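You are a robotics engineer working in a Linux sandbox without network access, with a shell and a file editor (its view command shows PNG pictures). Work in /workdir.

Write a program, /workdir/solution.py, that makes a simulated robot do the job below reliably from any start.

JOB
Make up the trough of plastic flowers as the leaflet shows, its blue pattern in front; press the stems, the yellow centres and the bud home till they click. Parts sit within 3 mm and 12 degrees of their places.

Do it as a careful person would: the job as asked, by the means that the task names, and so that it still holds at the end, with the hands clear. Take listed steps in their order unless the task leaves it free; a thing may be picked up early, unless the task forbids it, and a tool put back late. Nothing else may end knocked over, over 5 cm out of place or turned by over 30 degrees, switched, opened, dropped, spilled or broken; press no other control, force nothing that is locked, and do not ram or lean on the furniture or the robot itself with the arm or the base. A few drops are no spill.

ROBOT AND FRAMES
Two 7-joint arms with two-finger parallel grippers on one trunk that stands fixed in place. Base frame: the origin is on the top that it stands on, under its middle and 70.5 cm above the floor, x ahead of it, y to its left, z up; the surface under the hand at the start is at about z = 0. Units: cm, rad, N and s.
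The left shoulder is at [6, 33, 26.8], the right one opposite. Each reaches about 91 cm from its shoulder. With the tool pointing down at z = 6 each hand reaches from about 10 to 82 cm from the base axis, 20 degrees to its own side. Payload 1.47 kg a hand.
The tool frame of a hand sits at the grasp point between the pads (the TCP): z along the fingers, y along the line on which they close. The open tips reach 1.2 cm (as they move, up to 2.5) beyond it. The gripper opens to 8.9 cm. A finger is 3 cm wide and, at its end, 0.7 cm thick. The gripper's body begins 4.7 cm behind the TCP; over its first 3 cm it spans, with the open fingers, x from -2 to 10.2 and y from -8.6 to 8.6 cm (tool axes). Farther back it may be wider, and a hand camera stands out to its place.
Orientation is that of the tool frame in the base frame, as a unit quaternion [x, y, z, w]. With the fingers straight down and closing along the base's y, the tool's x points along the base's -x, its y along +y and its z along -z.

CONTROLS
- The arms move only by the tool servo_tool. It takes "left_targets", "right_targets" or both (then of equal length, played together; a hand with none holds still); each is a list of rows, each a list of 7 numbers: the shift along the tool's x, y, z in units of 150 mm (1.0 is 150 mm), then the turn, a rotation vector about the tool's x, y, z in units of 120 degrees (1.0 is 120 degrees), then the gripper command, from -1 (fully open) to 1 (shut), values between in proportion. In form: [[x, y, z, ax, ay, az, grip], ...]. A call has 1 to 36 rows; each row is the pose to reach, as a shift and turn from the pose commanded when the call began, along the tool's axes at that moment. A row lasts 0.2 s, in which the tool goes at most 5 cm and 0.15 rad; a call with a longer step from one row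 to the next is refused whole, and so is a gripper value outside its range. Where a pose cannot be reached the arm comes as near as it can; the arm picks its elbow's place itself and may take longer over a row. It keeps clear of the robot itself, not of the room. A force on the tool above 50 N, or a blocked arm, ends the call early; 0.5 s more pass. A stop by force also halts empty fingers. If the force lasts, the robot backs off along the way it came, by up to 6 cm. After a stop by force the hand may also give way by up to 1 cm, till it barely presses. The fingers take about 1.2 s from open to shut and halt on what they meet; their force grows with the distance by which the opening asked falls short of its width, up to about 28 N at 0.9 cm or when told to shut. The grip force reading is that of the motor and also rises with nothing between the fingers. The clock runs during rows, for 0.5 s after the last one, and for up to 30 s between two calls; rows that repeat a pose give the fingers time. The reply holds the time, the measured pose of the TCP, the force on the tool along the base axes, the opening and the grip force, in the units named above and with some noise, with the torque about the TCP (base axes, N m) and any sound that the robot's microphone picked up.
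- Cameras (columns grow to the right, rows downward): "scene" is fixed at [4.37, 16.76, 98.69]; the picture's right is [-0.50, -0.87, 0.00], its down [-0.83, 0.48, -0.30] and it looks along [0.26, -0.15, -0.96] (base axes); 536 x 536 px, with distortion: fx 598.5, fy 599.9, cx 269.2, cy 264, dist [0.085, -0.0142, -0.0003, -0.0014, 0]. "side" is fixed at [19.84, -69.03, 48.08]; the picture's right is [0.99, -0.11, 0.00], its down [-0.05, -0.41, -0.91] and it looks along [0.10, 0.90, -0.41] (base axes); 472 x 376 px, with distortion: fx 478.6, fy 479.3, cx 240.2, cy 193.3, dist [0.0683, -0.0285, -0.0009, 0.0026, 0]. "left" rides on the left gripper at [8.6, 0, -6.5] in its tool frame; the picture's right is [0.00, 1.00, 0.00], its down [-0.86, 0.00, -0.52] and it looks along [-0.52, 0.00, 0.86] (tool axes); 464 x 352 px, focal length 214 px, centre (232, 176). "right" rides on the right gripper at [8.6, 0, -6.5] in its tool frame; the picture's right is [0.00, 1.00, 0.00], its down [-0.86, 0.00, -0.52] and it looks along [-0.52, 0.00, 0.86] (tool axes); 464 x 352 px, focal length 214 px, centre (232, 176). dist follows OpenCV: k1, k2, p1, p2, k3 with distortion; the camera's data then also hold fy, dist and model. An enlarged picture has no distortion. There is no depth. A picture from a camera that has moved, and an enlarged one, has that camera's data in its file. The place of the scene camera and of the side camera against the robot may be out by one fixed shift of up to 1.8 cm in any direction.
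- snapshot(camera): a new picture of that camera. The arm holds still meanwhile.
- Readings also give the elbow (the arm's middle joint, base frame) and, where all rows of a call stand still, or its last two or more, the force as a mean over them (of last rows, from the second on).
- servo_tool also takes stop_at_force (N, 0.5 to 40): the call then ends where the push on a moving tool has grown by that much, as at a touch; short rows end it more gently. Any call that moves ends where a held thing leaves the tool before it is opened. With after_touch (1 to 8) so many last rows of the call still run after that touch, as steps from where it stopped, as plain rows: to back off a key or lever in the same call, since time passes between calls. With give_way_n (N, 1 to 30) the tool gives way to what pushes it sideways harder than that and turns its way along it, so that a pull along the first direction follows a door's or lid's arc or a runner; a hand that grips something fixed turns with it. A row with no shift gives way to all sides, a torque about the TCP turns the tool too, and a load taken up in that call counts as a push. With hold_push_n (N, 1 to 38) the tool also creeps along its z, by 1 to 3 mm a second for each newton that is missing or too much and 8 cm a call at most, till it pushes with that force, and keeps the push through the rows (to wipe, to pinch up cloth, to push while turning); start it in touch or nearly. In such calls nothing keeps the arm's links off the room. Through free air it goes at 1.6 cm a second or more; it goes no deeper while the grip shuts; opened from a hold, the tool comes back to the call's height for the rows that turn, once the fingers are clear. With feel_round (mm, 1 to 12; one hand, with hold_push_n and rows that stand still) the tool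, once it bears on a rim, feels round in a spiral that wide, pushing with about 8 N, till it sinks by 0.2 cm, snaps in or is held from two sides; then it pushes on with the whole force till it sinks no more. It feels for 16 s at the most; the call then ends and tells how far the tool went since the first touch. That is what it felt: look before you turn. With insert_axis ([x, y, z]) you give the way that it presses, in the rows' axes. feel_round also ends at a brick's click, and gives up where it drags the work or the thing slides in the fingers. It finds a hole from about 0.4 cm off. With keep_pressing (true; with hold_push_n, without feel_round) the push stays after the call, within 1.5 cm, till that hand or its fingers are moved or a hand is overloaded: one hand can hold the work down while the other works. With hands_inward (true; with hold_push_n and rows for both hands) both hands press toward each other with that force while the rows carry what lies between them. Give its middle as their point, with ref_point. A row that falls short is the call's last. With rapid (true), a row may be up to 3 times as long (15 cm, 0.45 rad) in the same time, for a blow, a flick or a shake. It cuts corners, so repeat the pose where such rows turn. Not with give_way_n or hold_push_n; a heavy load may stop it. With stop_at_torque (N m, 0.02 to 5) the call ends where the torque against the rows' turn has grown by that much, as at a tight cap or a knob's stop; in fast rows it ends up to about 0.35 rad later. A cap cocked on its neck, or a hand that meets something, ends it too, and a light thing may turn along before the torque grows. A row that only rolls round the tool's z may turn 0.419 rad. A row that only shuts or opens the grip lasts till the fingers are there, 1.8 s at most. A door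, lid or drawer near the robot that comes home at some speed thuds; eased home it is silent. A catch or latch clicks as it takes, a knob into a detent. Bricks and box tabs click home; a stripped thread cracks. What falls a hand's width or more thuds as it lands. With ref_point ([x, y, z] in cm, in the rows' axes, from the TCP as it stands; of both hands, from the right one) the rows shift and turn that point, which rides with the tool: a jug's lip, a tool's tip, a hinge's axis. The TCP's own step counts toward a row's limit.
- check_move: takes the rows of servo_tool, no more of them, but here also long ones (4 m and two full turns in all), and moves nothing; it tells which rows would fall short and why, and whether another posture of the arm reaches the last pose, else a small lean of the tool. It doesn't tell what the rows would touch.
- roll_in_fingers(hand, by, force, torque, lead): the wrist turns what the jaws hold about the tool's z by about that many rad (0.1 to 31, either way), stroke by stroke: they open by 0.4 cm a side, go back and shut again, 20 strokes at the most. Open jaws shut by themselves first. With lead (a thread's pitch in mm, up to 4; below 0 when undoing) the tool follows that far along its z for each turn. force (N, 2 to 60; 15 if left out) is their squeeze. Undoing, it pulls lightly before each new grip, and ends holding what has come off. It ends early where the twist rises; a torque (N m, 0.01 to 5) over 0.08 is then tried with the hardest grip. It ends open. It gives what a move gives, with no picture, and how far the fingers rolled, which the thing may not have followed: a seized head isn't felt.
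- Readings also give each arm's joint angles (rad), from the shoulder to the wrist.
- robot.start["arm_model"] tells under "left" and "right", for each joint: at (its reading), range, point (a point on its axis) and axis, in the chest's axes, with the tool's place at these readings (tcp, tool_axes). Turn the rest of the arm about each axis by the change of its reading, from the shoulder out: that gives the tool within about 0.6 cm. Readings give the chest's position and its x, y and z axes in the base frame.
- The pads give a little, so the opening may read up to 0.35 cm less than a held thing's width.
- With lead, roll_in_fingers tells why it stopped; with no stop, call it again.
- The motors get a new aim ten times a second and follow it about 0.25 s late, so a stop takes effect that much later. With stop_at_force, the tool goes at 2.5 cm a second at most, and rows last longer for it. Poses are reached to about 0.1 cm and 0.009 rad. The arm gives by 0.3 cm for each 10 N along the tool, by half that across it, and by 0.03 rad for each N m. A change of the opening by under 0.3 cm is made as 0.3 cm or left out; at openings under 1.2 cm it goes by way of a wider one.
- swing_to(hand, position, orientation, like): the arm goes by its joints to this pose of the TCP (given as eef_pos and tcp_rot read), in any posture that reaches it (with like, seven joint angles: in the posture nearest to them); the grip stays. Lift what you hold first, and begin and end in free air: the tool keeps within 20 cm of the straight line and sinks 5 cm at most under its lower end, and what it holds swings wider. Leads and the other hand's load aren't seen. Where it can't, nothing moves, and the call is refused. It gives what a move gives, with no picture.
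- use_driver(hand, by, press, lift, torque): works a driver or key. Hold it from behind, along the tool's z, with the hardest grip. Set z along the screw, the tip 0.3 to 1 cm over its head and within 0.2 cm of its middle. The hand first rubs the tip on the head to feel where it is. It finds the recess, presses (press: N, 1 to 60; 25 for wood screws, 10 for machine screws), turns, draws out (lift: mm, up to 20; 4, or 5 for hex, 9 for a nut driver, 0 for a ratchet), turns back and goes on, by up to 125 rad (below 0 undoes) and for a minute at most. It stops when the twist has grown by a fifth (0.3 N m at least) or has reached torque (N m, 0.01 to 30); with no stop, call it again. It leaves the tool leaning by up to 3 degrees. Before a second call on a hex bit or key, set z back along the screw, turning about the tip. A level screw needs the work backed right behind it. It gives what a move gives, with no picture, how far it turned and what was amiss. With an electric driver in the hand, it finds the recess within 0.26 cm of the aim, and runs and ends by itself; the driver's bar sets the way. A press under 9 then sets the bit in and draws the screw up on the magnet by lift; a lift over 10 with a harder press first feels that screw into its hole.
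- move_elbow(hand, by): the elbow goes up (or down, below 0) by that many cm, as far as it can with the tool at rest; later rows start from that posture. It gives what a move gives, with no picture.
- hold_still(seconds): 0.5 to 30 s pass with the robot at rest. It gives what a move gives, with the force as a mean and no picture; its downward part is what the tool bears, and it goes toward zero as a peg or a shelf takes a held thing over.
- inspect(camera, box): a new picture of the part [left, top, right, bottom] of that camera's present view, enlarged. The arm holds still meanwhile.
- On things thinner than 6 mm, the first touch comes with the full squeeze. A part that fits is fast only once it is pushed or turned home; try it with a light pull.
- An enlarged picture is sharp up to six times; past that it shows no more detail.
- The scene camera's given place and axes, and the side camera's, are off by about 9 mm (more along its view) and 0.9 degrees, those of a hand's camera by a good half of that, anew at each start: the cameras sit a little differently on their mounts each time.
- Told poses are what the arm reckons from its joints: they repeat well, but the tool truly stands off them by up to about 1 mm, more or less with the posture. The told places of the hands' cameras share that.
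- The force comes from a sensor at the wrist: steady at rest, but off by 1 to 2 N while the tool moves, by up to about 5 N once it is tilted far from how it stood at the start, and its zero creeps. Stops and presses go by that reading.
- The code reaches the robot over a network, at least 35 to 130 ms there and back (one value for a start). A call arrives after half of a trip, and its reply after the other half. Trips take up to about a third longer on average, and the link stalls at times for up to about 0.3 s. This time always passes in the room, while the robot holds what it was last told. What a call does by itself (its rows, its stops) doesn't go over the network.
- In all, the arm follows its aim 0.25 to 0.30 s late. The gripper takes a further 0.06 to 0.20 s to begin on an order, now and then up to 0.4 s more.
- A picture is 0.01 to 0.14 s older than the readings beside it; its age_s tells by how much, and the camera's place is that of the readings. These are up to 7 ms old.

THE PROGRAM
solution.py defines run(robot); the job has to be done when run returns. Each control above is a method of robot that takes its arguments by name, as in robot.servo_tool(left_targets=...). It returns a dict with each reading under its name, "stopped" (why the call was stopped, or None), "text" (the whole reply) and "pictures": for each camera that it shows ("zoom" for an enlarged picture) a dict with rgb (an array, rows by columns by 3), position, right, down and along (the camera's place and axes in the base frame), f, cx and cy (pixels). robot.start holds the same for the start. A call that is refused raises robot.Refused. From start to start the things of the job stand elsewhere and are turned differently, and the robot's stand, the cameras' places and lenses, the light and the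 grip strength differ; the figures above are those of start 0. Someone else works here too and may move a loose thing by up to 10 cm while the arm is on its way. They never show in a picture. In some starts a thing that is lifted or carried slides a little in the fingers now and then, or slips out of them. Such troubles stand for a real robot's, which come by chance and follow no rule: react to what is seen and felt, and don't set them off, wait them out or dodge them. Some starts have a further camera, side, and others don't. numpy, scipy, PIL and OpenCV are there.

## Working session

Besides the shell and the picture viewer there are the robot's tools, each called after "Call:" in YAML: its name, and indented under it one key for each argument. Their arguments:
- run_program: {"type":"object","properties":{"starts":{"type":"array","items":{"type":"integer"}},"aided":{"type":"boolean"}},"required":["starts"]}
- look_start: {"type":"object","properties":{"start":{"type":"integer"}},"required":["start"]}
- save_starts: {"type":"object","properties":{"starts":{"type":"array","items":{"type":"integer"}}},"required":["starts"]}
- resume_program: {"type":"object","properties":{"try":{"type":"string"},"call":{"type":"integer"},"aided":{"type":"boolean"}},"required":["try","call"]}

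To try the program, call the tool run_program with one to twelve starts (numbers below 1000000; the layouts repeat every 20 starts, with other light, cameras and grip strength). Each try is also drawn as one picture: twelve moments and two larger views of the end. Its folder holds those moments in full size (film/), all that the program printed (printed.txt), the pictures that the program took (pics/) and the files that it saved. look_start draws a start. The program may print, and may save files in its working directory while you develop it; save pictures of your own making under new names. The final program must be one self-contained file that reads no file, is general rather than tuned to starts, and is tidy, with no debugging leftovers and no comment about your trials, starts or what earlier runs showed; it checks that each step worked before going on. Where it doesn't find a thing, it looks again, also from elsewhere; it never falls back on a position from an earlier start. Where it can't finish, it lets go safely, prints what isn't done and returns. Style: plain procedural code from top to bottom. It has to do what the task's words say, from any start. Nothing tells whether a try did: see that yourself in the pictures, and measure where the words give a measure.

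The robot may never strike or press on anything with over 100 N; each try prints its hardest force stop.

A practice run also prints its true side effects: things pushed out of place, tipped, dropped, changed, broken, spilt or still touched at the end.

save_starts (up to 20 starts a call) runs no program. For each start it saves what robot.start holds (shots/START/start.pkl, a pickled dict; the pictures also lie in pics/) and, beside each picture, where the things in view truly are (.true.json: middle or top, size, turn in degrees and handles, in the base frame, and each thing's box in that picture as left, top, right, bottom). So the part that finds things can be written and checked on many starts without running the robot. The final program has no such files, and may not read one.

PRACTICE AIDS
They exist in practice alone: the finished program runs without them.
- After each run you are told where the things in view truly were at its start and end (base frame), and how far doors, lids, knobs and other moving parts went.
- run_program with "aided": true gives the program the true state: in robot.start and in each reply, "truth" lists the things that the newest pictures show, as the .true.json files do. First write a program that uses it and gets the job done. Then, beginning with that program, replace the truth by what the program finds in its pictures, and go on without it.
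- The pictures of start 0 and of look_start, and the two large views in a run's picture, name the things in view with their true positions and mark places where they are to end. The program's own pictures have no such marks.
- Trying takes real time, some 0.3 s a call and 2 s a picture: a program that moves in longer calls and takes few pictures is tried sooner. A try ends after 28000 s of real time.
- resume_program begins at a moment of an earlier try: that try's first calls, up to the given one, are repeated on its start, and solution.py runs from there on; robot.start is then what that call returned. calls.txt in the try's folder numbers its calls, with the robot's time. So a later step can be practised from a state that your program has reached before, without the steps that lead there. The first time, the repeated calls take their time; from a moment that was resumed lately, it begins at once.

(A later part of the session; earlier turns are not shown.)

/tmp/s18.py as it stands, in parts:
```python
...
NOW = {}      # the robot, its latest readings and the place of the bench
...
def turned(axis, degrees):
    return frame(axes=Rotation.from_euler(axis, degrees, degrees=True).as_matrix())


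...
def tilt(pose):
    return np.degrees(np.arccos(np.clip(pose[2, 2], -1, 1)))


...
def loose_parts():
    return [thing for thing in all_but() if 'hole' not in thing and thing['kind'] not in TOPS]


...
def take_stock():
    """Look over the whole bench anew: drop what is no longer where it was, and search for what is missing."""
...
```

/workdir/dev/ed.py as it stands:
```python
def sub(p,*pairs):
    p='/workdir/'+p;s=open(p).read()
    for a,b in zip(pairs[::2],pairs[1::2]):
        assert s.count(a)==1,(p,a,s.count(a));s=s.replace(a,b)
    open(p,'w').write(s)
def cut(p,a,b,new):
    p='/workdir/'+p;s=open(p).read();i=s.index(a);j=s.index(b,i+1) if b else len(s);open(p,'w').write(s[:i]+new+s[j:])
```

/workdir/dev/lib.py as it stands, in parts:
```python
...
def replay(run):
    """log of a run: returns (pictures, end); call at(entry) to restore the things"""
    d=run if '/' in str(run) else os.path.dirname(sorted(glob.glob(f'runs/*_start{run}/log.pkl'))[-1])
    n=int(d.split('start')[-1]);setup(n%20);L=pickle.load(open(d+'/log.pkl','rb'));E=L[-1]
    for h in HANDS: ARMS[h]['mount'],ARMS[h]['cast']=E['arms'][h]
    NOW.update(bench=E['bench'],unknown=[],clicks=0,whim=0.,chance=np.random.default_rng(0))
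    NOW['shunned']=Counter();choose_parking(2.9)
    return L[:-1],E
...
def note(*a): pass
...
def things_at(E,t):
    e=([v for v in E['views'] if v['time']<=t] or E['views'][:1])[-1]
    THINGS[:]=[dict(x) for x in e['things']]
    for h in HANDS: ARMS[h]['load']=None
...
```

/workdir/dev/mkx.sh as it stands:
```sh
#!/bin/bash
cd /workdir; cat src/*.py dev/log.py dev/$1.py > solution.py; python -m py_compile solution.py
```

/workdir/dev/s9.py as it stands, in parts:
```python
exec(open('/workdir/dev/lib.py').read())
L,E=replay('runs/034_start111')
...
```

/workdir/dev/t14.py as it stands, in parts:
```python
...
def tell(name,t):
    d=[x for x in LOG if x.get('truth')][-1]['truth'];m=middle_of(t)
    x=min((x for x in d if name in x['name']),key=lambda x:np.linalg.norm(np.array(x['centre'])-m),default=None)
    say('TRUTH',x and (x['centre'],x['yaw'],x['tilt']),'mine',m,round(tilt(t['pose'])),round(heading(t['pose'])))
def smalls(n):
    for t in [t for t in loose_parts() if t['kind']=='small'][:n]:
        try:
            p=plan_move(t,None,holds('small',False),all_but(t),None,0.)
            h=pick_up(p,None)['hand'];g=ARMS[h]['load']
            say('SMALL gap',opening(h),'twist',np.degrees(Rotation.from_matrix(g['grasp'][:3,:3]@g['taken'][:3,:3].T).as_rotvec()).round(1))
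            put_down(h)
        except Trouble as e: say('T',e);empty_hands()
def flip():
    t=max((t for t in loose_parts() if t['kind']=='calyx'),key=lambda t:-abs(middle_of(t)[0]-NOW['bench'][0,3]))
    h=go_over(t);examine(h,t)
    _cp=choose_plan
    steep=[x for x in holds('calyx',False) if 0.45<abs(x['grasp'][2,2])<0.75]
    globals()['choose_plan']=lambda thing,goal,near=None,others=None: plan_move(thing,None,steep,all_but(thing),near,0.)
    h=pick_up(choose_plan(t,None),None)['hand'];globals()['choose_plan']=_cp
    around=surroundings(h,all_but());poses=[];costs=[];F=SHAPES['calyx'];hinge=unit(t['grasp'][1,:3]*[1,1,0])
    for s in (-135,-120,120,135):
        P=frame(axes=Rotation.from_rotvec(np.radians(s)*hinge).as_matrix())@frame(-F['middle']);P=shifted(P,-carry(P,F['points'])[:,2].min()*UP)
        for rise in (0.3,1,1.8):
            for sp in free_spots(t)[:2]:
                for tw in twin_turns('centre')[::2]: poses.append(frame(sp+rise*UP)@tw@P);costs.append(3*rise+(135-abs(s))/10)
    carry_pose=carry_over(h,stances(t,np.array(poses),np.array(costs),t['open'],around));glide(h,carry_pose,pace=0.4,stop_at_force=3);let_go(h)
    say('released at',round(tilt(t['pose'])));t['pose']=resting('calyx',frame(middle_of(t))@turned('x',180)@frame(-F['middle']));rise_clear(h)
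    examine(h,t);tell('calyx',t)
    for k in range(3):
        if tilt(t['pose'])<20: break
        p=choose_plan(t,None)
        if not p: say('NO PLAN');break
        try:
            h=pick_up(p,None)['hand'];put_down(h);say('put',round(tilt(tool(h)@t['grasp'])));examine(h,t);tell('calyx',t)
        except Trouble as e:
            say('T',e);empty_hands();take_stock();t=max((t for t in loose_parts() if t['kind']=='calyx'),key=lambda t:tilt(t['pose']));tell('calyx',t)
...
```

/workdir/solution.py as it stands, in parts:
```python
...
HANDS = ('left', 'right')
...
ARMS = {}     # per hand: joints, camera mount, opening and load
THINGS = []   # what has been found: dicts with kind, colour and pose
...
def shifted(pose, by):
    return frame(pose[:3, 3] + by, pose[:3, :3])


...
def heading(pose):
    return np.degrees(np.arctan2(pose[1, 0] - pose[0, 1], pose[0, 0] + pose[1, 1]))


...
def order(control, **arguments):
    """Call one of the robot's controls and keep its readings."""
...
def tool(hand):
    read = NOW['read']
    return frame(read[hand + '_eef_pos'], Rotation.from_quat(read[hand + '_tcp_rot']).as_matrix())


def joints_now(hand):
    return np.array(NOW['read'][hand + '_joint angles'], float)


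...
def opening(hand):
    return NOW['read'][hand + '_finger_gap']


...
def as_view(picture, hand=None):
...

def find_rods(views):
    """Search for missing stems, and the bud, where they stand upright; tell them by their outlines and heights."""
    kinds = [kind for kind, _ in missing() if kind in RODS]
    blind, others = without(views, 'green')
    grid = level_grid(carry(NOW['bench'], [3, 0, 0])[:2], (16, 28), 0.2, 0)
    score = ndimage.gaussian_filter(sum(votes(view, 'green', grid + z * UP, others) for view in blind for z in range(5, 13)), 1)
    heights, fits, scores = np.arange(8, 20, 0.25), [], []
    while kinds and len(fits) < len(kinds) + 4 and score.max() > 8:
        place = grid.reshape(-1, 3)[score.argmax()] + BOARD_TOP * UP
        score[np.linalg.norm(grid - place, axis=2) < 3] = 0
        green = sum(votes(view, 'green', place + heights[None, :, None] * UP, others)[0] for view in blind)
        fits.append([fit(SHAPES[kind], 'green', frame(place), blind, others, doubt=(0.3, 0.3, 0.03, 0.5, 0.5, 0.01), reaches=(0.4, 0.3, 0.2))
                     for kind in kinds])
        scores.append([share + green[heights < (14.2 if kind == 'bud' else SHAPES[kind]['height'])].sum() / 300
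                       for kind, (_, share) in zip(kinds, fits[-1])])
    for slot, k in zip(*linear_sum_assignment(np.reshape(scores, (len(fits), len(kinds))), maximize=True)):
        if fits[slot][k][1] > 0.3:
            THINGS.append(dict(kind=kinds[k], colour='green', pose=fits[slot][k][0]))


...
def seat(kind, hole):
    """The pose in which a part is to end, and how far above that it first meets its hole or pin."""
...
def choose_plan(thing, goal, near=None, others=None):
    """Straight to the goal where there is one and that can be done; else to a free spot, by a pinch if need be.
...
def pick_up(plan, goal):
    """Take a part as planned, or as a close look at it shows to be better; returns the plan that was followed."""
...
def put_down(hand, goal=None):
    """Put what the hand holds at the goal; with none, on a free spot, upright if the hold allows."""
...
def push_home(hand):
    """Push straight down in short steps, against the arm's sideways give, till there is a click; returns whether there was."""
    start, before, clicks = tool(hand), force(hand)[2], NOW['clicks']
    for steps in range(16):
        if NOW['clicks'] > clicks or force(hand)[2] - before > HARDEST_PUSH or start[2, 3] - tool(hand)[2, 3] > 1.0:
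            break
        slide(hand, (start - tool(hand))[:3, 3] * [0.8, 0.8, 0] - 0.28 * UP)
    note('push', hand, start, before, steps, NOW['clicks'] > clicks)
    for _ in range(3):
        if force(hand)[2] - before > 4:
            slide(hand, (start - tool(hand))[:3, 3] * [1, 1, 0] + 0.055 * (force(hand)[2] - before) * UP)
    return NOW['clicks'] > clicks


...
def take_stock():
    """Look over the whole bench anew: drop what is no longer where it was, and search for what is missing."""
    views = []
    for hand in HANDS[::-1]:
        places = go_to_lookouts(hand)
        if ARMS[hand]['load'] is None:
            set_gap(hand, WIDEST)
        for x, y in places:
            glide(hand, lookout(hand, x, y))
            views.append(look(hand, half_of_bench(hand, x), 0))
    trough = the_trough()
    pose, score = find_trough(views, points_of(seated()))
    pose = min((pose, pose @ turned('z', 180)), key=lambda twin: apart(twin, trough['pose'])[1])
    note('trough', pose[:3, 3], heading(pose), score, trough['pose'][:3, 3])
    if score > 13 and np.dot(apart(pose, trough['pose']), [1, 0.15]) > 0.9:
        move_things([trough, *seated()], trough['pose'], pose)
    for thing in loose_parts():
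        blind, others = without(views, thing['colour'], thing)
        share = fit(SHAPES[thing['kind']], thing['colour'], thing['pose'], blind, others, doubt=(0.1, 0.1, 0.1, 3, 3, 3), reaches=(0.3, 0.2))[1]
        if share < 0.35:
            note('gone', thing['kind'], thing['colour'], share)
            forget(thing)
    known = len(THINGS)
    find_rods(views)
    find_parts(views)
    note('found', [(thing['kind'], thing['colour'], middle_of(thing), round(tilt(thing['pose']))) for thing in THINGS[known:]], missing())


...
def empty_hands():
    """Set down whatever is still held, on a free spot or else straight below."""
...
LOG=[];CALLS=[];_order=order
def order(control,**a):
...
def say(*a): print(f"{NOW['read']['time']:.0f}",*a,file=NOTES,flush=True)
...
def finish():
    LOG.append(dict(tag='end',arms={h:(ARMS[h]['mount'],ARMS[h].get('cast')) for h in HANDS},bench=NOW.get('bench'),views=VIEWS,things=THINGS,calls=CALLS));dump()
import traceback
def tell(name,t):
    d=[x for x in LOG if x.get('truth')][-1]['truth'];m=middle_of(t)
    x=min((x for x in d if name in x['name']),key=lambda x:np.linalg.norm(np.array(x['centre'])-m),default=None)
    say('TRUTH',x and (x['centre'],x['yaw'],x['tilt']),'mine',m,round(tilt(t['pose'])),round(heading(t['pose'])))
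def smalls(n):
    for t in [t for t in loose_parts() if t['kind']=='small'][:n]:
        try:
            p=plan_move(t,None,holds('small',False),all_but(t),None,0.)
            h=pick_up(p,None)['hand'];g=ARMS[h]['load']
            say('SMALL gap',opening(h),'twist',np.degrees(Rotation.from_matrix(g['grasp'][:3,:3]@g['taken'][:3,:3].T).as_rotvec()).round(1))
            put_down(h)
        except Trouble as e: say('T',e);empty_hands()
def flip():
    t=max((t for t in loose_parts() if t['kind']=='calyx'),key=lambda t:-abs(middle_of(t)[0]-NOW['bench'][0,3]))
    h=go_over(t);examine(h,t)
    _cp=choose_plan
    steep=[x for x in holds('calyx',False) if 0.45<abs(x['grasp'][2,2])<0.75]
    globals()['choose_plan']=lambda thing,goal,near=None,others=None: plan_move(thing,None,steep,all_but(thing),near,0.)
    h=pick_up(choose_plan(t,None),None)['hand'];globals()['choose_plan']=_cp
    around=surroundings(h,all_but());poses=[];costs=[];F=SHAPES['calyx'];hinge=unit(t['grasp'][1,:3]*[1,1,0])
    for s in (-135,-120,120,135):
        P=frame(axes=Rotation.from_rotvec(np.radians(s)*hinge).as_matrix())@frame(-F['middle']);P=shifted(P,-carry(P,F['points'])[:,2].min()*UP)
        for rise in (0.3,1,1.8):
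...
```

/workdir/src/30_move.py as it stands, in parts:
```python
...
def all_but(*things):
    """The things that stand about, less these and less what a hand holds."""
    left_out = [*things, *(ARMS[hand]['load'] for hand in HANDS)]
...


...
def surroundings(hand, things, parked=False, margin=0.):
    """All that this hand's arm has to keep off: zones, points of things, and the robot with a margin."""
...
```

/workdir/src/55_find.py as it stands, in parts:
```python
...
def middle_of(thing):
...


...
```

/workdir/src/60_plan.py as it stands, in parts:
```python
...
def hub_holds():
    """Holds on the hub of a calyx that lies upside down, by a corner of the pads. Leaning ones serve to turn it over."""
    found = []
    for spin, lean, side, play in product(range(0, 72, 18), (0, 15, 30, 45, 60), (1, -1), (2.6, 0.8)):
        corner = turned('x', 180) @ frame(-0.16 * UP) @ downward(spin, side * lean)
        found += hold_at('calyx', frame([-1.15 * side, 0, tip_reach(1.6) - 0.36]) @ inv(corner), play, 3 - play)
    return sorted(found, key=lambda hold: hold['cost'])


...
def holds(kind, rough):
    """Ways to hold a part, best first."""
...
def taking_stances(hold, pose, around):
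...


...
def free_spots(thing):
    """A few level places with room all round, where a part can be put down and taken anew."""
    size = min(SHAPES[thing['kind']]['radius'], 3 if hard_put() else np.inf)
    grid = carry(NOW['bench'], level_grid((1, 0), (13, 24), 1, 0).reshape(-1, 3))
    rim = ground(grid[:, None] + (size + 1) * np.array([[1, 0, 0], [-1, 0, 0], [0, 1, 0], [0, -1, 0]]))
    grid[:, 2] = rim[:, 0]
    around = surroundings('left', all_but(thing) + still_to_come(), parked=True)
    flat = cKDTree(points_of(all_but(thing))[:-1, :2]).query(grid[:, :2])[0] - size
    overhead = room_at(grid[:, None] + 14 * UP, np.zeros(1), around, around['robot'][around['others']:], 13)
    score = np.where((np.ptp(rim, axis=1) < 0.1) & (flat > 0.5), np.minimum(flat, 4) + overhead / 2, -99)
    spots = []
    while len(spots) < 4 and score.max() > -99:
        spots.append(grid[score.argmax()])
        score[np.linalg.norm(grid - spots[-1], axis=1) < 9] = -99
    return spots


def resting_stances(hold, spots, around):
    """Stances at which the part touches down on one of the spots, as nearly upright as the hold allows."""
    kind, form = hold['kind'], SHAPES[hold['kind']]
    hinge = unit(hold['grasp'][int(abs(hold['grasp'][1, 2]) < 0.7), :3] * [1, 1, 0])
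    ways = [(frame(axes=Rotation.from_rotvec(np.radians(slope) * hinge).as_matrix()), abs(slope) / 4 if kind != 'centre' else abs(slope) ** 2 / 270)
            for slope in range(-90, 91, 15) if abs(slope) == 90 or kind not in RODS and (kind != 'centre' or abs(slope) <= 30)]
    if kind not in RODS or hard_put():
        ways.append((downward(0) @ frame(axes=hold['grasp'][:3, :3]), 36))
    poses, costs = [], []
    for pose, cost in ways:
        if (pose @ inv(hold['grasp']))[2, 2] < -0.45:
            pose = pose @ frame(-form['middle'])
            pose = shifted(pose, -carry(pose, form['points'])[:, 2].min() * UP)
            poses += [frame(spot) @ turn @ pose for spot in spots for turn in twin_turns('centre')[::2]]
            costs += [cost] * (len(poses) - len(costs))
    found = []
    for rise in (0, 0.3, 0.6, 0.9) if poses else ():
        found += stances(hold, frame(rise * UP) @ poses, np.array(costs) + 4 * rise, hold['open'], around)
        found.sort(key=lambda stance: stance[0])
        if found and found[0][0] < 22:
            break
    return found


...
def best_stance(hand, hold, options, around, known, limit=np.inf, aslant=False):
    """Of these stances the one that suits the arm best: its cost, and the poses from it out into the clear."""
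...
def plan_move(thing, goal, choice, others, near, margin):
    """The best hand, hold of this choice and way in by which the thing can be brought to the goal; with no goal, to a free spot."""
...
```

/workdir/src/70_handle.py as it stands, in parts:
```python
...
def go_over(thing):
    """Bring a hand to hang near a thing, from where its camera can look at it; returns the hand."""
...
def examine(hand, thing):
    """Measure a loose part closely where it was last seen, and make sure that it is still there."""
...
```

```bash
cd /workdir; for n in 107 103 110; do echo == $n; grep -v "head pan" runs/036_start$n/notes.txt | grep -vE "examine-small|^[0-9]+ down" | cut -c1-150 | tail -n 17; done
```

```text
== 107
176 GRIP small pink left c16 lean 1 yaw 306 w4.07 gap 3.74 F11.8 [0.2 0.1 0.9] off [0.07 0.   0.06] stage
178 grasp-small s0.96 w0.96 [-0.05  0.02  3.16] d [-0.    0.01  0.02] r [-0. -0.  0.] gap 3.74
178 SMALL gap 3.74 twist [-0.1 -0.1  0. ]
216 examine-calyx s1.02 [37.8  29.7   1.36] d [-0.02 -0.03 -0.  ] r [-0.  0.  0.] T0
247 examine-calyx s1.02 [37.79 29.7   1.36] d [-0.01  0.    0.01] r [ 0. -0. -0.] T0
255 GRIP calyx green left c38 lean 45 yaw 337 w3.06 gap 2.87 F18.2 [ 0.  -0.3  0.8] off [-0.01  0.05 -0.01] stage
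257 grasp-calyx s0.99 w0.99 [-1.82  0.02  2.78] d [ 0.01 -0.24 -0.02] r [ 2. -0. -2.] gap 2.87
257 Traceback (most recent call last):
  File "solution.py", line 2516, in run
    get_ready();survey();smalls(2);flip()
                                   ~~~~^^
  File "solution.py", line 2502, in flip
    carry_pose=carry_over(h,stances(t,np.array(poses),np.array(costs),t['open'],around));glide(h,carry_pose,pace=0.4,stop_at_force=3);let_go(h)
  File "solution.py", line 2028, in carry_over
    raise Trouble(f"the {load['kind']} cannot be brought to its place in this hold")
<run_path>.Trouble: the calyx cannot be brought to its place in this hold

== 103
125 SMALL gap 3.76 twist [-0.1 -0.1 -0.1]
163 GRIP small pink left c16 lean 0 yaw 306 w4.07 gap 2.6 F0.0 [ 0.  -0.2  0.2] off [-0.01  0.    0.04] stage
165 T the pink small is not in the fingers
212 examine-calyx s1.02 [26.43 28.06  1.37] d [-0.21  0.06  0.  ] r [0. 0. 0.] T0
213 MOVED? green 0.34 [19.43 35.06  1.68] []
213 Traceback (most recent call last):
  File "solution.py", line 2516, in run
    get_ready();survey();smalls(2);flip()
                                   ~~~~^^
  File "solution.py", line 2495, in flip
    h=pick_up(choose_plan(t,None),None)['hand'];globals()['choose_plan']=_cp
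      ~~~~~~~^^^^^^^^^^^^^^^^^^^^^^^^^^
  File "solution.py", line 1976, in pick_up
    thing, near = plan['thing'], None
                  ~~~~^^^^^^^^^
TypeError: 'NoneType' object is not subscriptable

== 110
135 SMALL gap 3.76 twist [ 0.1 -0.   0.5]
178 GRIP small pink left c17 lean 0 yaw 14 w4.07 gap 3.76 F16.1 [-0.1  0.1  0.3] off [-0.04 -0.08  0.03] stage
181 grasp-small s0.92 w0.92 [0.08 0.01 3.13] d [-0.    0.01  0.03] r [-0. -0.  1.] gap 3.76
181 SMALL gap 3.76 twist [-0.1 -0.   0.8]
244 examine-calyx s1.03 [26.47 28.08  1.36] d [-0.03  0.14  0.01] r [ 0.  0. -0.] T0
245 Traceback (most recent call last):
  File "solution.py", line 2516, in run
    get_ready();survey();smalls(2);flip()
                                   ~~~~^^
  File "solution.py", line 2495, in flip
    h=pick_up(choose_plan(t,None),None)['hand'];globals()['choose_plan']=_cp
      ~~~~~~~^^^^^^^^^^^^^^^^^^^^^^^^^^
  File "solution.py", line 1976, in pick_up
    thing, near = plan['thing'], None
                  ~~~~^^^^^^^^^
TypeError: 'NoneType' object is not subscriptable
```

```bash
cd /workdir; export OMP_NUM_THREADS=1 OPENBLAS_NUM_THREADS=1
python - <<'EOF'
s=open('dev/t14.py').read()
s=s.replace("""    t=max((t for t in loose_parts() if t['kind']=='calyx'),key=lambda t:-abs(middle_of(t)[0]-NOW['bench'][0,3]))
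    h=go_over(t);examine(h,t)
    _cp=choose_plan
    steep=[x for x in holds('calyx',False) if 0.45<abs(x['grasp'][2,2])<0.75]
""","""    _cp=choose_plan
    steep=[x for x in holds('calyx',False) if 0.45<abs(x['grasp'][2,2])<0.9]
    for x in steep: x['cost']+=30*abs(x['grasp'][2,2])
    steep.sort(key=lambda x:x['cost'])
    P=[p for p in (plan_move(t,None,steep,all_but(t),None,0.) for t in loose_parts() if t['kind']=='calyx') if p]
    t=min(P,key=lambda p:p['cost'])['thing']
""").replace("for s in (-135,-120,120,135):","for s in (-135,-120,-108,108,120,135):").replace("(0.3,1,1.8)","(0.3,1,1.8,2.6,3.5,5,6.5)").replace("3*rise+(135-abs(s))/10","2*rise+(135-abs(s))/4").replace("smalls(2);","")
s=s.replace("    examine(h,t);tell('calyx',t)\n    for k","""    try: examine(h,t)
    except Trouble: take_stock();t=max((t for t in loose_parts() if t['kind']=='calyx'),key=lambda t:tilt(t['pose']))
    tell('calyx',t)
    for k""")
open('dev/t14.py','w').write(s)
EOF
bash dev/mkx.sh t14
```

```text
(no output)
```

Call:
run_program:
  starts: [107,108,111]
  aided: true

```text
start 107: the program ran to its end; ended at 367 s after 206 calls; force stops 0; side effects: none; picture: runs/037_start107/film.png
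truly, at the start (base frame, cm): white flower trough middle [30.5, 13.0, 4.2], turned -90.0 degrees; leaf pair middle [24.5, 35.5, 1.7], turned -90.0 degrees; green calyx middle [17.8, 23.6, 0.6], turned -107.0 degrees; large red petal cup middle [24.5, -9.8, 2.0], turned -90.0 degrees; small red petal cup middle [23.8, -1.2, 1.8], turned -85.0 degrees; leaf pair middle [33.5, 35.5, 1.7], turned -90.0 degrees; green calyx middle [37.8, 29.7, 1.4], turned -6.0 degrees; large pink petal cup middle [33.5, -9.8, 2.0], turned -90.0 degrees; small pink petal cup middle [35.5, -2.2, 1.8], turned -90.0 degrees; leaf pair middle [42.5, 35.5, 1.7], turned -90.0 degrees; green calyx middle [44.5, 28.0, 1.4], turned -90.0 degrees; large orange petal cup middle [42.5, -9.8, 2.0], turned -90.0 degrees; small orange petal cup middle [44.5, -2.2, 1.8], turned -90.0 degrees; short green stem middle [44.0, 15.5, 6.7], turned 0.0 degrees; yellow flower centre middle [27.9, 31.9, 1.6], turned -133.0 degrees; long green stem middle [44.0, 10.5, 9.7], turned 0.0 degrees
truly, at the end (base frame, cm): white flower trough middle [30.5, 13.0, 4.2], turned -90.0 degrees; leaf pair middle [24.5, 35.5, 1.7], turned -90.0 degrees; green calyx middle [17.8, 23.6, 0.6], turned -107.0 degrees; large red petal cup middle [24.5, -9.8, 2.0], turned -90.0 degrees; small red petal cup middle [23.8, -1.2, 1.8], turned -85.0 degrees; leaf pair middle [33.5, 35.5, 1.7], turned -90.0 degrees; green calyx middle [37.8, 29.7, 1.4], turned -6.0 degrees; large pink petal cup middle [33.4, -9.9, 2.0], turned -90.0 degrees; small pink petal cup middle [35.7, -2.0, 1.8], turned -89.0 degrees; leaf pair middle [42.5, 35.5, 1.7], turned -90.0 degrees; green calyx middle [29.7, -4.1, 1.4], turned -86.0 degrees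; large orange petal cup middle [42.5, -9.8, 2.0], turned -90.0 degrees; small orange petal cup middle [44.5, -2.2, 1.8], turned -90.0 degrees; short green stem middle [44.0, 15.5, 6.7], turned 0.0 degrees; yellow flower centre middle [27.9, 31.9, 1.6], turned -133.0 degrees; long green stem middle [44.0, 10.5, 9.7], turned 0.0 degrees

start 108: the program ran to its end; ended at 202 s after 124 calls; force stops 0; side effects: fl calyx3 is still touched; picture: runs/037_start108/film.png
truly, at the start (base frame, cm): white flower trough middle [30.5, 13.0, 4.2], turned -90.0 degrees; leaf pair middle [27.0, 35.3, 1.7], turned 9.0 degrees; green calyx middle [17.7, 17.4, 0.6], turned -71.0 degrees; large red petal cup middle [24.5, -9.8, 2.0], turned -90.0 degrees; small red petal cup middle [21.2, 0.9, 1.8], turned 167.0 degrees; leaf pair middle [33.5, 35.5, 1.7], turned -90.0 degrees; green calyx middle [39.0, 17.2, 1.4], turned -137.0 degrees; large pink petal cup middle [33.5, -9.8, 2.0], turned -90.0 degrees; small pink petal cup middle [35.5, -2.2, 1.8], turned -90.0 degrees; leaf pair middle [42.5, 35.5, 1.7], turned -90.0 degrees; green calyx middle [45.6, 25.4, 1.4], turned 71.0 degrees; large orange petal cup middle [42.5, -9.8, 2.0], turned -90.0 degrees; small orange petal cup middle [44.5, -2.2, 1.8], turned -90.0 degrees; short green stem middle [44.0, 15.5, 6.7], turned 0.0 degrees; yellow flower centre middle [23.9, 7.7, 1.6], turned 95.0 degrees; long green stem middle [44.0, 10.5, 9.7], turned 0.0 degrees
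truly, at the end (base frame, cm): white flower trough middle [30.5, 13.0, 4.2], turned -90.0 degrees; leaf pair middle [27.0, 35.3, 1.7], turned 9.0 degrees; green calyx middle [17.7, 17.4, 0.6], turned -71.0 degrees; large red petal cup middle [24.5, -9.8, 2.0], turned -90.0 degrees; small red petal cup middle [21.2, 0.9, 1.8], turned 167.0 degrees; leaf pair middle [33.5, 35.5, 1.7], turned -90.0 degrees; green calyx middle [39.0, 17.2, 1.4], turned -137.0 degrees; large pink petal cup middle [33.5, -9.8, 2.0], turned -90.0 degrees; small pink petal cup middle [35.5, -2.2, 1.8], turned -90.0 degrees; leaf pair middle [42.5, 35.5, 1.7], turned -90.0 degrees; green calyx middle [45.8, 25.4, 5.4], turned 70.0 degrees; large orange petal cup middle [42.5, -9.8, 2.0], turned -90.0 degrees; small orange petal cup middle [44.5, -2.2, 1.8], turned -90.0 degrees; short green stem middle [44.0, 15.5, 6.7], turned 0.0 degrees; yellow flower centre middle [23.9, 7.7, 1.6], turned 95.0 degrees; long green stem middle [44.0, 10.5, 9.7], turned 0.0 degrees

start 111: the program ran to its end; ended at 248 s after 145 calls; force stops 0; side effects: none; picture: runs/037_start111/film.png
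truly, at the start (base frame, cm): white flower trough middle [30.5, 8.0, 4.2], turned -90.0 degrees; leaf pair middle [24.5, 30.5, 1.7], turned -90.0 degrees; green calyx middle [29.2, 23.4, 1.4], turned -120.0 degrees; large red petal cup middle [24.5, -14.8, 2.0], turned -90.0 degrees; small red petal cup middle [20.8, 18.2, 1.8], turned 77.0 degrees; leaf pair middle [33.5, 30.5, 1.7], turned -90.0 degrees; green calyx middle [40.0, 6.9, 1.4], turned -93.0 degrees; large pink petal cup middle [33.5, -14.8, 2.0], turned -90.0 degrees; small pink petal cup middle [35.5, -7.2, 1.8], turned -90.0 degrees; leaf pair middle [41.4, 31.1, 1.7], turned 90.0 degrees; green calyx middle [46.0, 30.1, 1.4], turned -66.0 degrees; large orange petal cup middle [41.9, -17.4, 2.0], turned -86.0 degrees; small orange petal cup middle [45.0, -5.0, 1.8], turned 55.0 degrees; short green stem middle [44.0, 10.5, 6.7], turned 0.0 degrees; yellow flower centre middle [20.1, -6.9, 1.6], turned -100.0 degrees; long green stem middle [44.0, 5.5, 9.7], turned 0.0 degrees
truly, at the end (base frame, cm): white flower trough middle [30.5, 8.0, 4.2], turned -90.0 degrees; leaf pair middle [24.5, 30.5, 1.7], turned -90.0 degrees; green calyx middle [29.2, 23.4, 1.4], turned -120.0 degrees; large red petal cup middle [24.5, -14.8, 2.0], turned -90.0 degrees; small red petal cup middle [20.8, 18.2, 1.8], turned 77.0 degrees; leaf pair middle [33.5, 30.5, 1.7], turned -90.0 degrees; green calyx middle [40.0, 6.9, 1.4], turned -93.0 degrees; large pink petal cup middle [33.5, -14.8, 2.0], turned -90.0 degrees; small pink petal cup middle [35.5, -7.2, 1.8], turned -90.0 degrees; leaf pair middle [41.4, 31.1, 1.7], turned 90.0 degrees; green calyx middle [41.2, -13.6, 1.4], turned -6.0 degrees; large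 orange petal cup middle [42.0, -17.7, 2.0], turned -84.0 degrees; small orange petal cup middle [45.0, -5.0, 1.8], turned 55.0 degrees; short green stem middle [44.0, 10.5, 6.7], turned 0.0 degrees; yellow flower centre middle [20.1, -6.9, 1.6], turned -100.0 degrees; long green stem middle [44.0, 5.5, 9.7], turned 0.0 degrees
```

```bash
cd /workdir; for n in 107 108 111; do echo == $n; grep -v "head pan" runs/037_start$n/notes.txt | cut -c1-160 | tail -n 14; done
```

```text
== 107
172 GRIP calyx green right c52 lean 45 yaw 1 w3.14 gap 3.08 F16.1 [-0.3  0.3  0.5] off [ 0.02 -0.01  0.06] stage
174 grasp-calyx s0.99 w0.99 [-1.96 -0.01  2.81] d [-0.01  0.24  0.02] r [-0.  0.  0.] gap 3.08
195 released at 108
206 examine-calyx s0.04 [36.91 -7.47  1.37] d [-1.6 -1.6 -0. ] r [-180.   -0.   -0.] T0
273 trough [30.46 13.07  0.8 ] -90.00000000000001 38.721351623535156 [30.45 12.96  0.8 ]
273 found [('calyx', 'green', array([35.52, -6.66,  1.84]), 51)] []
273 TRUTH ([35.5, -6.6, 1.8], -143.0, 49) mine [35.52 -6.66  1.84] 51 12
310 examine-calyx s0.94 [35.46 -6.62  1.81] d [-0.05  0.04 -0.04] r [ 1. -2.  0.] T49
324 GRIP calyx green left c32 lean 13 yaw 83 w3.40 gap 3.08 F17.8 [0.  0.  0.5] off [-0.04 -0.04  0.01] stage
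327 grasp-calyx s0.99 w0.99 [-2.08 -0.01  2.62] d [-0.02  0.04  0.1 ] r [-0. -0.  0.] gap 3.08
357 down [29.61 -3.99  0.79] lean 45 yaw 139 [-0.3  0.   0.2]
358 put 15
365 examine-calyx s1.03 [29.62 -4.06  1.37] d [ 0.01 -0.07 -0.  ] r [ 0.  0. -1.] T0
367 TRUTH ([29.7, -4.1, 1.4], -86.0, 0) mine [29.62 -4.06  1.37] 0 59
== 108
151 examine-calyx s1.02 [45.62 25.38  1.38] d [ 0.13 -0.13 -0.  ] r [-0. -0.  0.] T0
190 examine-calyx s1.02 [45.67 25.35  1.38] d [ 0.05 -0.03  0.  ] r [ 0. -0.  0.] T0
198 GRIP calyx green left c62 lean -30 yaw 91 w3.29 gap 2.89 F17.8 [ 0.3  0.2 -0.1] off [-0.03  0.08 -0.04] stage
202 grasp-calyx s0.97 w0.99 [ 1.54 -0.02  3.03] d [0.02 0.11 0.03] r [ 0. -0.  1.] gap 2.89
202 Traceback (most recent call last):
  File "solution.py", line 2520, in run
    get_ready();survey();flip()
                         ~~~~^^
  File "solution.py", line 2504, in flip
    carry_pose=carry_over(h,stances(t,np.array(poses),np.array(costs),t['open'],around));glide(h,carry_pose,pace=0.4,stop_at_force=3);let_go(h)
  File "solution.py", line 2028, in carry_over
    raise Trouble(f"the {load['kind']} cannot be brought to its place in this hold")
<run_path>.Trouble: the calyx cannot be brought to its place in this hold

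== 111
141 examine-calyx s1.03 [46.07 30.09  1.36] d [-0.05 -0.15  0.  ] r [-0. -0. -0.] T0
151 GRIP calyx green right c49 lean 45 yaw 25 w3.14 gap 3.07 F15.8 [ 0.2  0.3 -0.5] off [ 0.01 -0.02  0.03] stage
153 grasp-calyx s0.99 w0.99 [-1.91 -0.01  2.78] d [ 0.    0.24 -0.  ] r [-1.  0.  1.] gap 3.07
179 released at 108
187 examine-calyx s0.31 [ 41.25 -12.76   2.24] d [ 1.69 -2.    0.88] r [-73. -34. -14.] T100
248 trough [30.57  8.24  0.8 ] -90.00000000000001 35.21765899658203 [30.7   8.09  0.8 ]
248 found [('calyx', 'green', array([ 41.12, -13.5 ,   1.36]), 0)] []
248 TRUTH ([29.2, 23.4, 1.4], -120.0, 0) mine [29.38 23.46  1.36] 0 25
```

```bash
cd /workdir; ls runs | tail -4; wc -l solution.py
```

```text
036_start110
037_start107
037_start108
037_start111
2522 solution.py
```

```bash
cd /workdir; cat dev/t13.py | cut -c1-260 | head -30; grep -v "head pan" runs/034_start110/notes.txt | grep -nE "TROUBLE|found|T1[78]" | cut -c1-170 | head -12; head -3 runs/034_start110/calls.txt | cut -c1-150; wc -l runs/034_start110/calls.txt
```

```text
def run(robot):
    NOW.update(robot=robot, read=robot.start, settled=True, clicks=0, chance=np.random.default_rng(0))
    st=pickle.loads(bytes.fromhex('STATE'));ARMS.update(st);h='left';ARMS[h]['gap']=0
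    print(joints_now(h),tool(h)[:3,3])
    def tr(q,tag):
        q=np.array(q);P=tool_at(h,q);q0=joints_now(h)
        try:
            r=_order('swing_to',hand=h,position=P[:3,3].tolist(),orientation=Rotation.from_matrix(P[:3,:3]).as_quat().tolist(),like=q.tolist());print(tag,'ok',P[:3,3],joints_now(h),abs(joints_now(h)-q).max().round(2),r['stopped'],r['time']);return True
        except Trouble as e: print(tag,'no',P[:3,3],str(e)[20:90])
    a=joints_now(h);g=np.array([0.88,-0.42,-0.06,2.03,-0.02,1.54,1.09])
    S=inv(tool(h))@tool_at(h,g)
    r=robot.check_move(left_targets=[[*(S[:3,3]/15),*(Rotation.from_matrix(S[:3,:3]).as_rotvec()/np.radians(120)),1]]);print({k:v for k,v in r.items() if k!='pictures'})
    for s in (1,.2,.4,.6,.8,.9,1): tr(a+(g-a)*s,s)
54:714 TROUBLE the green leaf is not where it was
56:786 found [('leaf', 'green', array([33.91, 34.05,  1.64]), 0)] []
81:1020 TROUBLE the green leaf does not sit as it should
83:1118 found [] []
129:1598 TROUBLE the green calyx is not in its place
131:1680 found [('calyx', 'green', array([24.77, 13.82,  1.36]), 179)] []
138:1760 examine-calyx s0.98 [24.84 13.74  1.35] d [ 0.06 -0.08 -0.01] r [ 1. -0. -0.] T180
139:1761 TROUBLE no green calyx is in sight and within reach
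141:1870 found [] []
142:1870 TROUBLE no green calyx is in sight and within reach
144:1982 found [] []
145:1982 TROUBLE no green calyx is in sight and within reach
1 2.6 s servo_tool
2 4.0 s servo_tool
3 5.5 s servo_tool
1860 runs/034_start110/calls.txt
```

```bash
cd /workdir; export OMP_NUM_THREADS=1 OPENBLAS_NUM_THREADS=1
awk '$2>1756 && $2<1764' runs/034_start110/calls.txt
cat > /tmp/h.py <<'EOF'
exec(open('/workdir/dev/lib.py').read())
L,E=replay('runs/034_start110');things_at(E,1760.9)
t=[x for x in loose_parts() if x['kind']=='calyx' and tilt(x['pose'])>90][0]
t['pose']=[v for v in E['views'] if v['time']<=1761 and 'examine' in v['tag']][-1]['pose']
for hand in HANDS: NOW['read'][hand+'_joint angles']=ARMS[hand]['park']
t0=time.time();p=choose_plan(t,seat('calyx',1)[0]);print(time.time()-t0)
if p: print(p['hand'],p['cost'],p['hold']['width'],p['hold']['open'],tilt(p['way'][0]),tilt(p['put'][0]@p['hold']['grasp']))
st=dict(things=[{k:v for k,v in x.items()} for x in THINGS],bench=NOW['bench'],arms=E['arms'])
open('dev/t15.py','w').write('''import traceback
def tell(name,t):
    d=[x for x in LOG if x.get('truth')][-1]['truth'];m=middle_of(t)
    x=min((x for x in d if name in x['name']),key=lambda x:np.linalg.norm(np.array(x['centre'])-m),default=None)
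    say('TRUTH',x and (x['centre'],x['yaw'],x['tilt']),'mine',m,round(tilt(t['pose'])),round(heading(t['pose'])))
def run(robot):
    NOW.update(robot=robot, read=robot.start, settled=True, clicks=0, whim=0., shunned=Counter(), chance=np.random.default_rng(0),unknown=[])
    st=pickle.loads(bytes.fromhex('%s'));A=pickle.loads(bytes.fromhex('%s'));ARMS.update(A);THINGS[:]=st['things'];NOW['bench']=st['bench']
    for h in HANDS:
        ARMS[h]['gap']=opening(h);ARMS[h]['view']=as_view(order('snapshot',camera=h)['pictures'][h],h)
    try:
        t=[x for x in loose_parts() if x['kind']=='calyx' and tilt(x['pose'])>90][0]
        for k in range(4):
            if tilt(t['pose'])<20: break
            p=choose_plan(t,None)
            if not p: say('NO PLAN');break
            try:
                h=pick_up(p,None)['hand'];put_down(h);say('put',round(tilt(tool(h)@t['grasp'])));examine(h,t);tell('calyx',t)
            except Trouble as e:
                say('T',e);empty_hands();take_stock();t=max((t for t in loose_parts() if t['kind']=='calyx'),key=lambda t:tilt(t['pose']));tell('calyx',t)
    except Exception: say(traceback.format_exc()[-900:])
    finally: finish()
'''%(pickle.dumps(st).hex(),pickle.dumps({h:{k:v for k,v in ARMS[h].items() if k!='view'} for h in HANDS}).hex()))
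EOF
timeout 200 python /tmp/h.py; bash dev/mkx.sh t15; ls -la solution.py
```

```text
1118 1757.8 s servo_tool
1119 1758.8 s hold_still
1120 1758.9 s inspect
1121 1760.1 s servo_tool
1122 1761.3 s hold_still
1123 1761.3 s inspect
12.691122770309448
right 59.41988343911912 1.6 4.2 179.85186746435932 180.0
-rw-r--r-- 1 agent agent 147417 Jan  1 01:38 solution.py
```

Call:
resume_program:
  try: "runs/034_start110"
  call: 1123
  aided: true

```text
start 110: the program ran to its end; ended at 2161 s after 169 calls; force stops 0; side effects: none; picture: runs/038_start110/film.png
truly, at the start (base frame, cm): white flower trough middle [30.5, 13.0, 4.2], turned -90.0 degrees; leaf pair middle [24.5, 35.5, 1.7], turned -90.0 degrees; green calyx middle [26.5, 28.0, 1.4], turned -90.0 degrees; large red petal cup middle [24.5, -9.8, 2.0], turned -90.0 degrees; small red petal cup middle [31.2, -2.8, 1.8], turned -47.0 degrees; leaf pair middle [17.7, 36.2, 0.9], turned -29.0 degrees; green calyx middle [39.9, 10.1, 1.4], turned 124.0 degrees; large pink petal cup middle [33.5, -9.8, 2.0], turned -90.0 degrees; small pink petal cup middle [38.9, -1.7, 1.8], turned -168.0 degrees; leaf pair middle [42.5, 35.5, 1.7], turned -90.0 degrees; green calyx middle [44.5, 28.0, 1.4], turned -90.0 degrees; large orange petal cup middle [42.5, -9.8, 2.0], turned -90.0 degrees; small orange petal cup middle [44.5, -2.2, 1.8], turned -90.0 degrees; short green stem middle [44.0, 15.5, 6.7], turned 0.0 degrees; yellow flower centre middle [18.0, 11.9, 0.8], turned 92.0 degrees; long green stem middle [44.0, 10.5, 9.7], turned 0.0 degrees
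truly, at the end (base frame, cm): white flower trough middle [30.5, 13.0, 4.2], turned -90.0 degrees; leaf pair middle [30.5, 20.5, 9.4], turned -30.0 degrees; green calyx middle [30.5, 20.5, 13.3], turned -19.0 degrees; large red petal cup middle [24.5, -9.8, 2.0], turned -90.0 degrees; small red petal cup middle [31.2, -2.8, 1.8], turned -47.0 degrees; leaf pair middle [30.5, 13.0, 9.4], turned -36.0 degrees; green calyx middle [22.4, 11.0, 1.4], turned 67.0 degrees; large pink petal cup middle [33.5, -9.8, 2.0], turned -90.0 degrees; small pink petal cup middle [38.9, -1.7, 1.8], turned -168.0 degrees; leaf pair middle [30.5, 5.5, 9.4], turned 152.0 degrees; green calyx middle [30.5, 5.5, 16.3], turned -92.0 degrees; large orange petal cup middle [42.5, -9.8, 2.0], turned -90.0 degrees; small orange petal cup middle [44.5, -2.2, 1.8], turned -90.0 degrees; short green stem middle [30.5, 20.5, 10.4], turned 147.0 degrees; yellow flower centre middle [37.3, -6.1, 1.8], turned -144.0 degrees; long green stem middle [30.5, 13.0, 13.4], turned 145.0 degrees
```

```bash
cd /workdir; d=$(ls -d runs/* | tail -1); echo $d; grep -v "head pan" $d/notes.txt | cut -c1-160 | tail -n 30
```

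```text
runs/038_start110
1829 examine-calyx s0.96 [24.8  13.82  1.35] d [-0.04  0.08 -0.  ] r [0. 0. 0.] T180
1855 GRIP calyx green right c58 lean 0 yaw 184 w1.60 gap 1.6 F18.4 [ 0.6  0.4 -0.3] off [-0.    0.07  0.05] stage
1862 grasp-calyx s1.00 w0.96 [-1.15  0.    1.94] d [-0.    0.   -0.09] r [ 0. -0.  1.] gap 1.6
1872 down [22.44 11.11  2.  ] lean 0 yaw 210 [ 0.8  0.4 -0.5]
1874 put 180
1881 examine-calyx s0.97 [22.47 11.14  1.35] d [ 0.04  0.03 -0.07] r [-0.  0. -0.] T180
1882 TRUTH ([22.5, 11.1, 1.4], 66.0, 180) mine [22.47 11.14  1.35] 180 101
1916 examine-calyx s0.96 [22.48 11.14  1.35] d [ 0. -0. -0.] r [ 0. -0. -0.] T180
1950 GRIP calyx green right c54 lean 0 yaw 208 w1.60 gap 1.6 F17.6 [ 0.6  0.2 -0.4] off [ 0.02 -0.05  0.05] stage
1952 grasp-calyx s0.99 w0.99 [-1.15  0.    1.91] d [-0.    0.   -0.12] r [ 0. -0.  0.] gap 1.6
1961 down [22.49 11.09  1.97] lean 0 yaw 210 [ 0.8  0.4 -0.2]
1963 put 180
1970 examine-calyx s0.96 [22.48 11.09  1.35] d [-0.01  0.   -0.04] r [ 0.  0. -0.] T180
1971 TRUTH ([22.5, 11.0, 1.4], 67.0, 180) mine [22.48 11.09  1.35] 180 43
2008 examine-calyx s0.96 [22.48 11.08  1.35] d [ 0.   -0.01  0.  ] r [ 0.  0. -0.] T180
2044 GRIP calyx green right c54 lean 0 yaw 210 w1.60 gap 1.6 F17.9 [ 0.9  0.2 -0.5] off [-0.03 -0.03 -0.03] stage
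2046 grasp-calyx s0.99 w0.99 [-1.19 -0.    1.92] d [-0.   -0.   -0.02] r [0. 0. 0.] gap 1.6
2055 down [22.45 11.13  1.97] lean 0 yaw 210 [ 1.  -0.1 -0.7]
2057 put 180
2063 examine-calyx s0.97 [22.45 11.12  1.35] d [-0.01 -0.01 -0.04] r [-0.  0. -0.] T180
2065 TRUTH ([22.4, 11.0, 1.4], 67.0, 180) mine [22.45 11.12  1.35] 180 128
2103 examine-calyx s0.96 [22.46 11.12  1.35] d [ 0.01 -0.    0.  ] r [-0.  0. -0.] T180
2140 GRIP calyx green right c54 lean 0 yaw 210 w1.60 gap 1.6 F18.4 [ 0.8  0.1 -0.5] off [-0.1  -0.03 -0.04] stage
2142 grasp-calyx s0.97 w0.97 [-1.26  0.    1.91] d [ 0.    0.   -0.03] r [ 0. -0.  0.] gap 1.6
2151 down [22.45 11.09  1.96] lean 0 yaw 210 [ 1.   0.1 -0.3]
2153 put 180
2160 examine-calyx s0.96 [22.46 11.09  1.35] d [-0.   -0.   -0.03] r [-0.  1. -0.] T180
2161 TRUTH ([22.4, 11.0, 1.4], 67.0, 180) mine [22.46 11.09  1.35] 180 69
```

```bash
cd /workdir; export OMP_NUM_THREADS=1 OPENBLAS_NUM_THREADS=1
cat > /tmp/h.py <<'EOF'
exec(open('/workdir/dev/lib.py').read())
L,E=replay('runs/038_start110');THINGS[:]=[dict(x) for x in E['things']]
t=[x for x in loose_parts() if x['kind']=='calyx' and tilt(x['pose'])>90][0]
for hand in HANDS: NOW['read'][hand+'_joint angles']=ARMS[hand]['park']
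A={h:surroundings(h,all_but(t),parked=True) for h in HANDS};around=dict(A['left'],robot=A['left']['robot'][A['left']['others']:]);sp=free_spots(t);print(np.array(sp))
for h in hub_holds()[:10]:
    s=taking_stances(h,t['pose'],around);r=resting_stances(h,sp,around)
    T=turned('x',180)@inv(h['grasp']);ln=round(np.degrees(np.arctan2(np.hypot(*T[:2,2]),-T[2,2])))*int(np.sign(T[2,0]) or 1)
    out=[]
    for hand in HANDS:
        out.append((round(float(best_stance(hand,h,s,A[hand],{},aslant=True)[0]),0),round(float(best_stance(hand,h,[x for x in r if tilt(x[1]@h['grasp'])<100],A[hand],{})[0]),0)))
    print(ln,len(s),len(r),[(round(c),round(tilt(P@h['grasp']))) for c,P in r[:1]],out)
EOF
timeout 100 python /tmp/h.py
```

```text
[[43.435 29.095  0.767]
 [25.436 33.101  0.767]
 [34.436 32.098  0.767]
 [22.429 11.102  0.767]]
0 1 128 [(36, 180)] [(3.0, inf), (2.0, inf)]
0 0 148 [(36, 180)] [(inf, inf), (inf, inf)]
15 0 128 [(36, 165)] [(inf, inf), (inf, inf)]
-15 0 148 [(36, 165)] [(inf, inf), (inf, inf)]
30 1 124 [(36, 150)] [(inf, inf), (inf, inf)]
-30 2 156 [(28, 90)] [(inf, 35.0), (4.0, inf)]
45 1 132 [(27, 90)] [(inf, inf), (inf, inf)]
-45 2 174 [(27, 90)] [(inf, 32.0), (inf, 32.0)]
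60 1 186 [(24, 90)] [(15.0, 28.0), (inf, 27.0)]
-60 0 217 [(24, 75)] [(inf, 26.0), (inf, 28.0)]
```

```bash
cd /workdir; export OMP_NUM_THREADS=1 OPENBLAS_NUM_THREADS=1
cat > /tmp/e1.py <<'EOF'
exec(open('dev/ed.py').read())
P='src/60_plan.py'
sub(P,"hold['grasp'][:3, :3]), 36))","hold['grasp'][:3, :3]), 60))",
'''    """A few level places with room all round, where a part can be put down and taken anew."""''',
'''    """A few level places with room all round, where a part can be put down and taken anew; for one that is upside down, not its own."""''',
'''    spots = []
    while len(spots) < 4''','''    score[np.linalg.norm(grid - middle_of(thing), axis=1) < 8 * (tilt(thing['pose']) > 120)] = -99
    spots = []
    while len(spots) < 4''')
EOF
python /tmp/e1.py
cat > dev/tidy.py <<'EOF'
import glob,re,ast
s=''.join(open(f).read() for f in sorted(glob.glob('/workdir/src/*.py')))
s=re.sub(r'(?m)^ *note\(.*\)\n','',s)
for a,b in (("for steps in range(16)","for _ in range(16)"),("    known = len(THINGS)\n    find_rods(views)","    find_rods(views)")):
    assert s.count(a)==1,a;s=s.replace(a,b)
assert 'note(' not in s
T=ast.parse(s)
for f in ast.walk(T):
    if isinstance(f,ast.FunctionDef):
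        st={n.id for n in ast.walk(f) if isinstance(n,ast.Name) and isinstance(n.ctx,ast.Store)};ld={n.id for n in ast.walk(f) if isinstance(n,ast.Name) and isinstance(n.ctx,ast.Load)}
        if st-ld-{'_'}: print('unused in',f.name,st-ld-{'_'})
top={n.name for n in T.body if isinstance(n,(ast.FunctionDef,ast.ClassDef))}|{t.id for n in T.body if isinstance(n,ast.Assign) for t in n.targets if isinstance(t,ast.Name)}|{(a.asname or a.name) for n in T.body if isinstance(n,(ast.Import,ast.ImportFrom)) for a in n.names}
ld={n.id for n in ast.walk(T) if isinstance(n,ast.Name) and isinstance(n.ctx,ast.Load)}
print('unused top',top-ld-{'run'})
import builtins
allst={n.id for n in ast.walk(T) if isinstance(n,ast.Name) and isinstance(n.ctx,ast.Store)}|{n.arg for n in ast.walk(T) if isinstance(n,ast.arg)}|{n.name for n in ast.walk(T) if isinstance(n,(ast.FunctionDef,ast.ExceptHandler))}
print('undefined',ld-top-allst-set(dir(builtins)))
open('/workdir/solution.py','w').write(s);print(len(s.split('\n')),'lines')
EOF
python dev/tidy.py
cat > /tmp/h.py <<'EOF'
exec(open('/workdir/dev/lib.py').read())
L,E=replay('runs/038_start110');THINGS[:]=[dict(x) for x in E['things']]
t=[x for x in loose_parts() if x['kind']=='calyx' and tilt(x['pose'])>90][0]
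for hand in HANDS: NOW['read'][hand+'_joint angles']=ARMS[hand]['park']
for at_ in (None,(24.8,13.8),(43.4,29.1),(25.4,33.1),(34.4,32.1)):
    if at_: t['pose']=shifted(t['pose'],np.r_[at_-middle_of(t)[:2],0])
    t0=time.time();p=plan_move(t,None,hub_holds(),all_but(t),None,0.)
    print(at_,p and (p['hand'],round(p['cost']),round(tilt(p['way'][0])),round(tilt(p['put'][0]@p['hold']['grasp'])),(p['put'][0]@p['hold']['grasp'])[:3,3]),round(time.time()-t0))
EOF
timeout 100 python /tmp/h.py
```

```text
unused top set()
undefined set()
2384 lines
None ('right', 57, 135, 90, array([25.988, 32.922,  3.097])) 10
(24.8, 13.8) None 0
(43.4, 29.1) ('right', 50, 120, 90, array([25.939, 32.811,  2.557])) 15
(25.4, 33.1) ('left', 46, 120, 90, array([43.671, 28.565,  2.627])) 18
(34.4, 32.1) ('left', 51, 150, 90, array([25.988, 32.922,  3.397])) 15
```

```bash
cd /workdir; export OMP_NUM_THREADS=1 OPENBLAS_NUM_THREADS=1
cat > /tmp/e1.py <<'EOF'
exec(open('dev/ed.py').read())
sub('src/60_plan.py','''    for spin, lean, side, play in product(range(0, 72, 18), (0, 15, 30, 45, 60), (1, -1), (2.6, 0.8)):
''','''    ways = [*product(range(0, 72, 4), [0]), *product(range(0, 72, 18), (15, 30, 45, 60))]
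    for (spin, lean), side, play in product(ways, (1, -1), (2.6, 0.8)):
''')
EOF
python /tmp/e1.py; python dev/tidy.py; sed -i 's/(None,(24.8,13.8),(43.4,29.1),(25.4,33.1),(34.4,32.1))/((24.8,13.8),)/' /tmp/h.py; timeout 60 python /tmp/h.py; cp solution.py dev/solution_A.py; rm -rf src_bak_A; cp -r src src_bak_A
```

```text
unused top set()
undefined set()
2385 lines
(24.8, 13.8) ('right', 84, 180, 180, array([22.433, 24.102,  1.927])) 2
```

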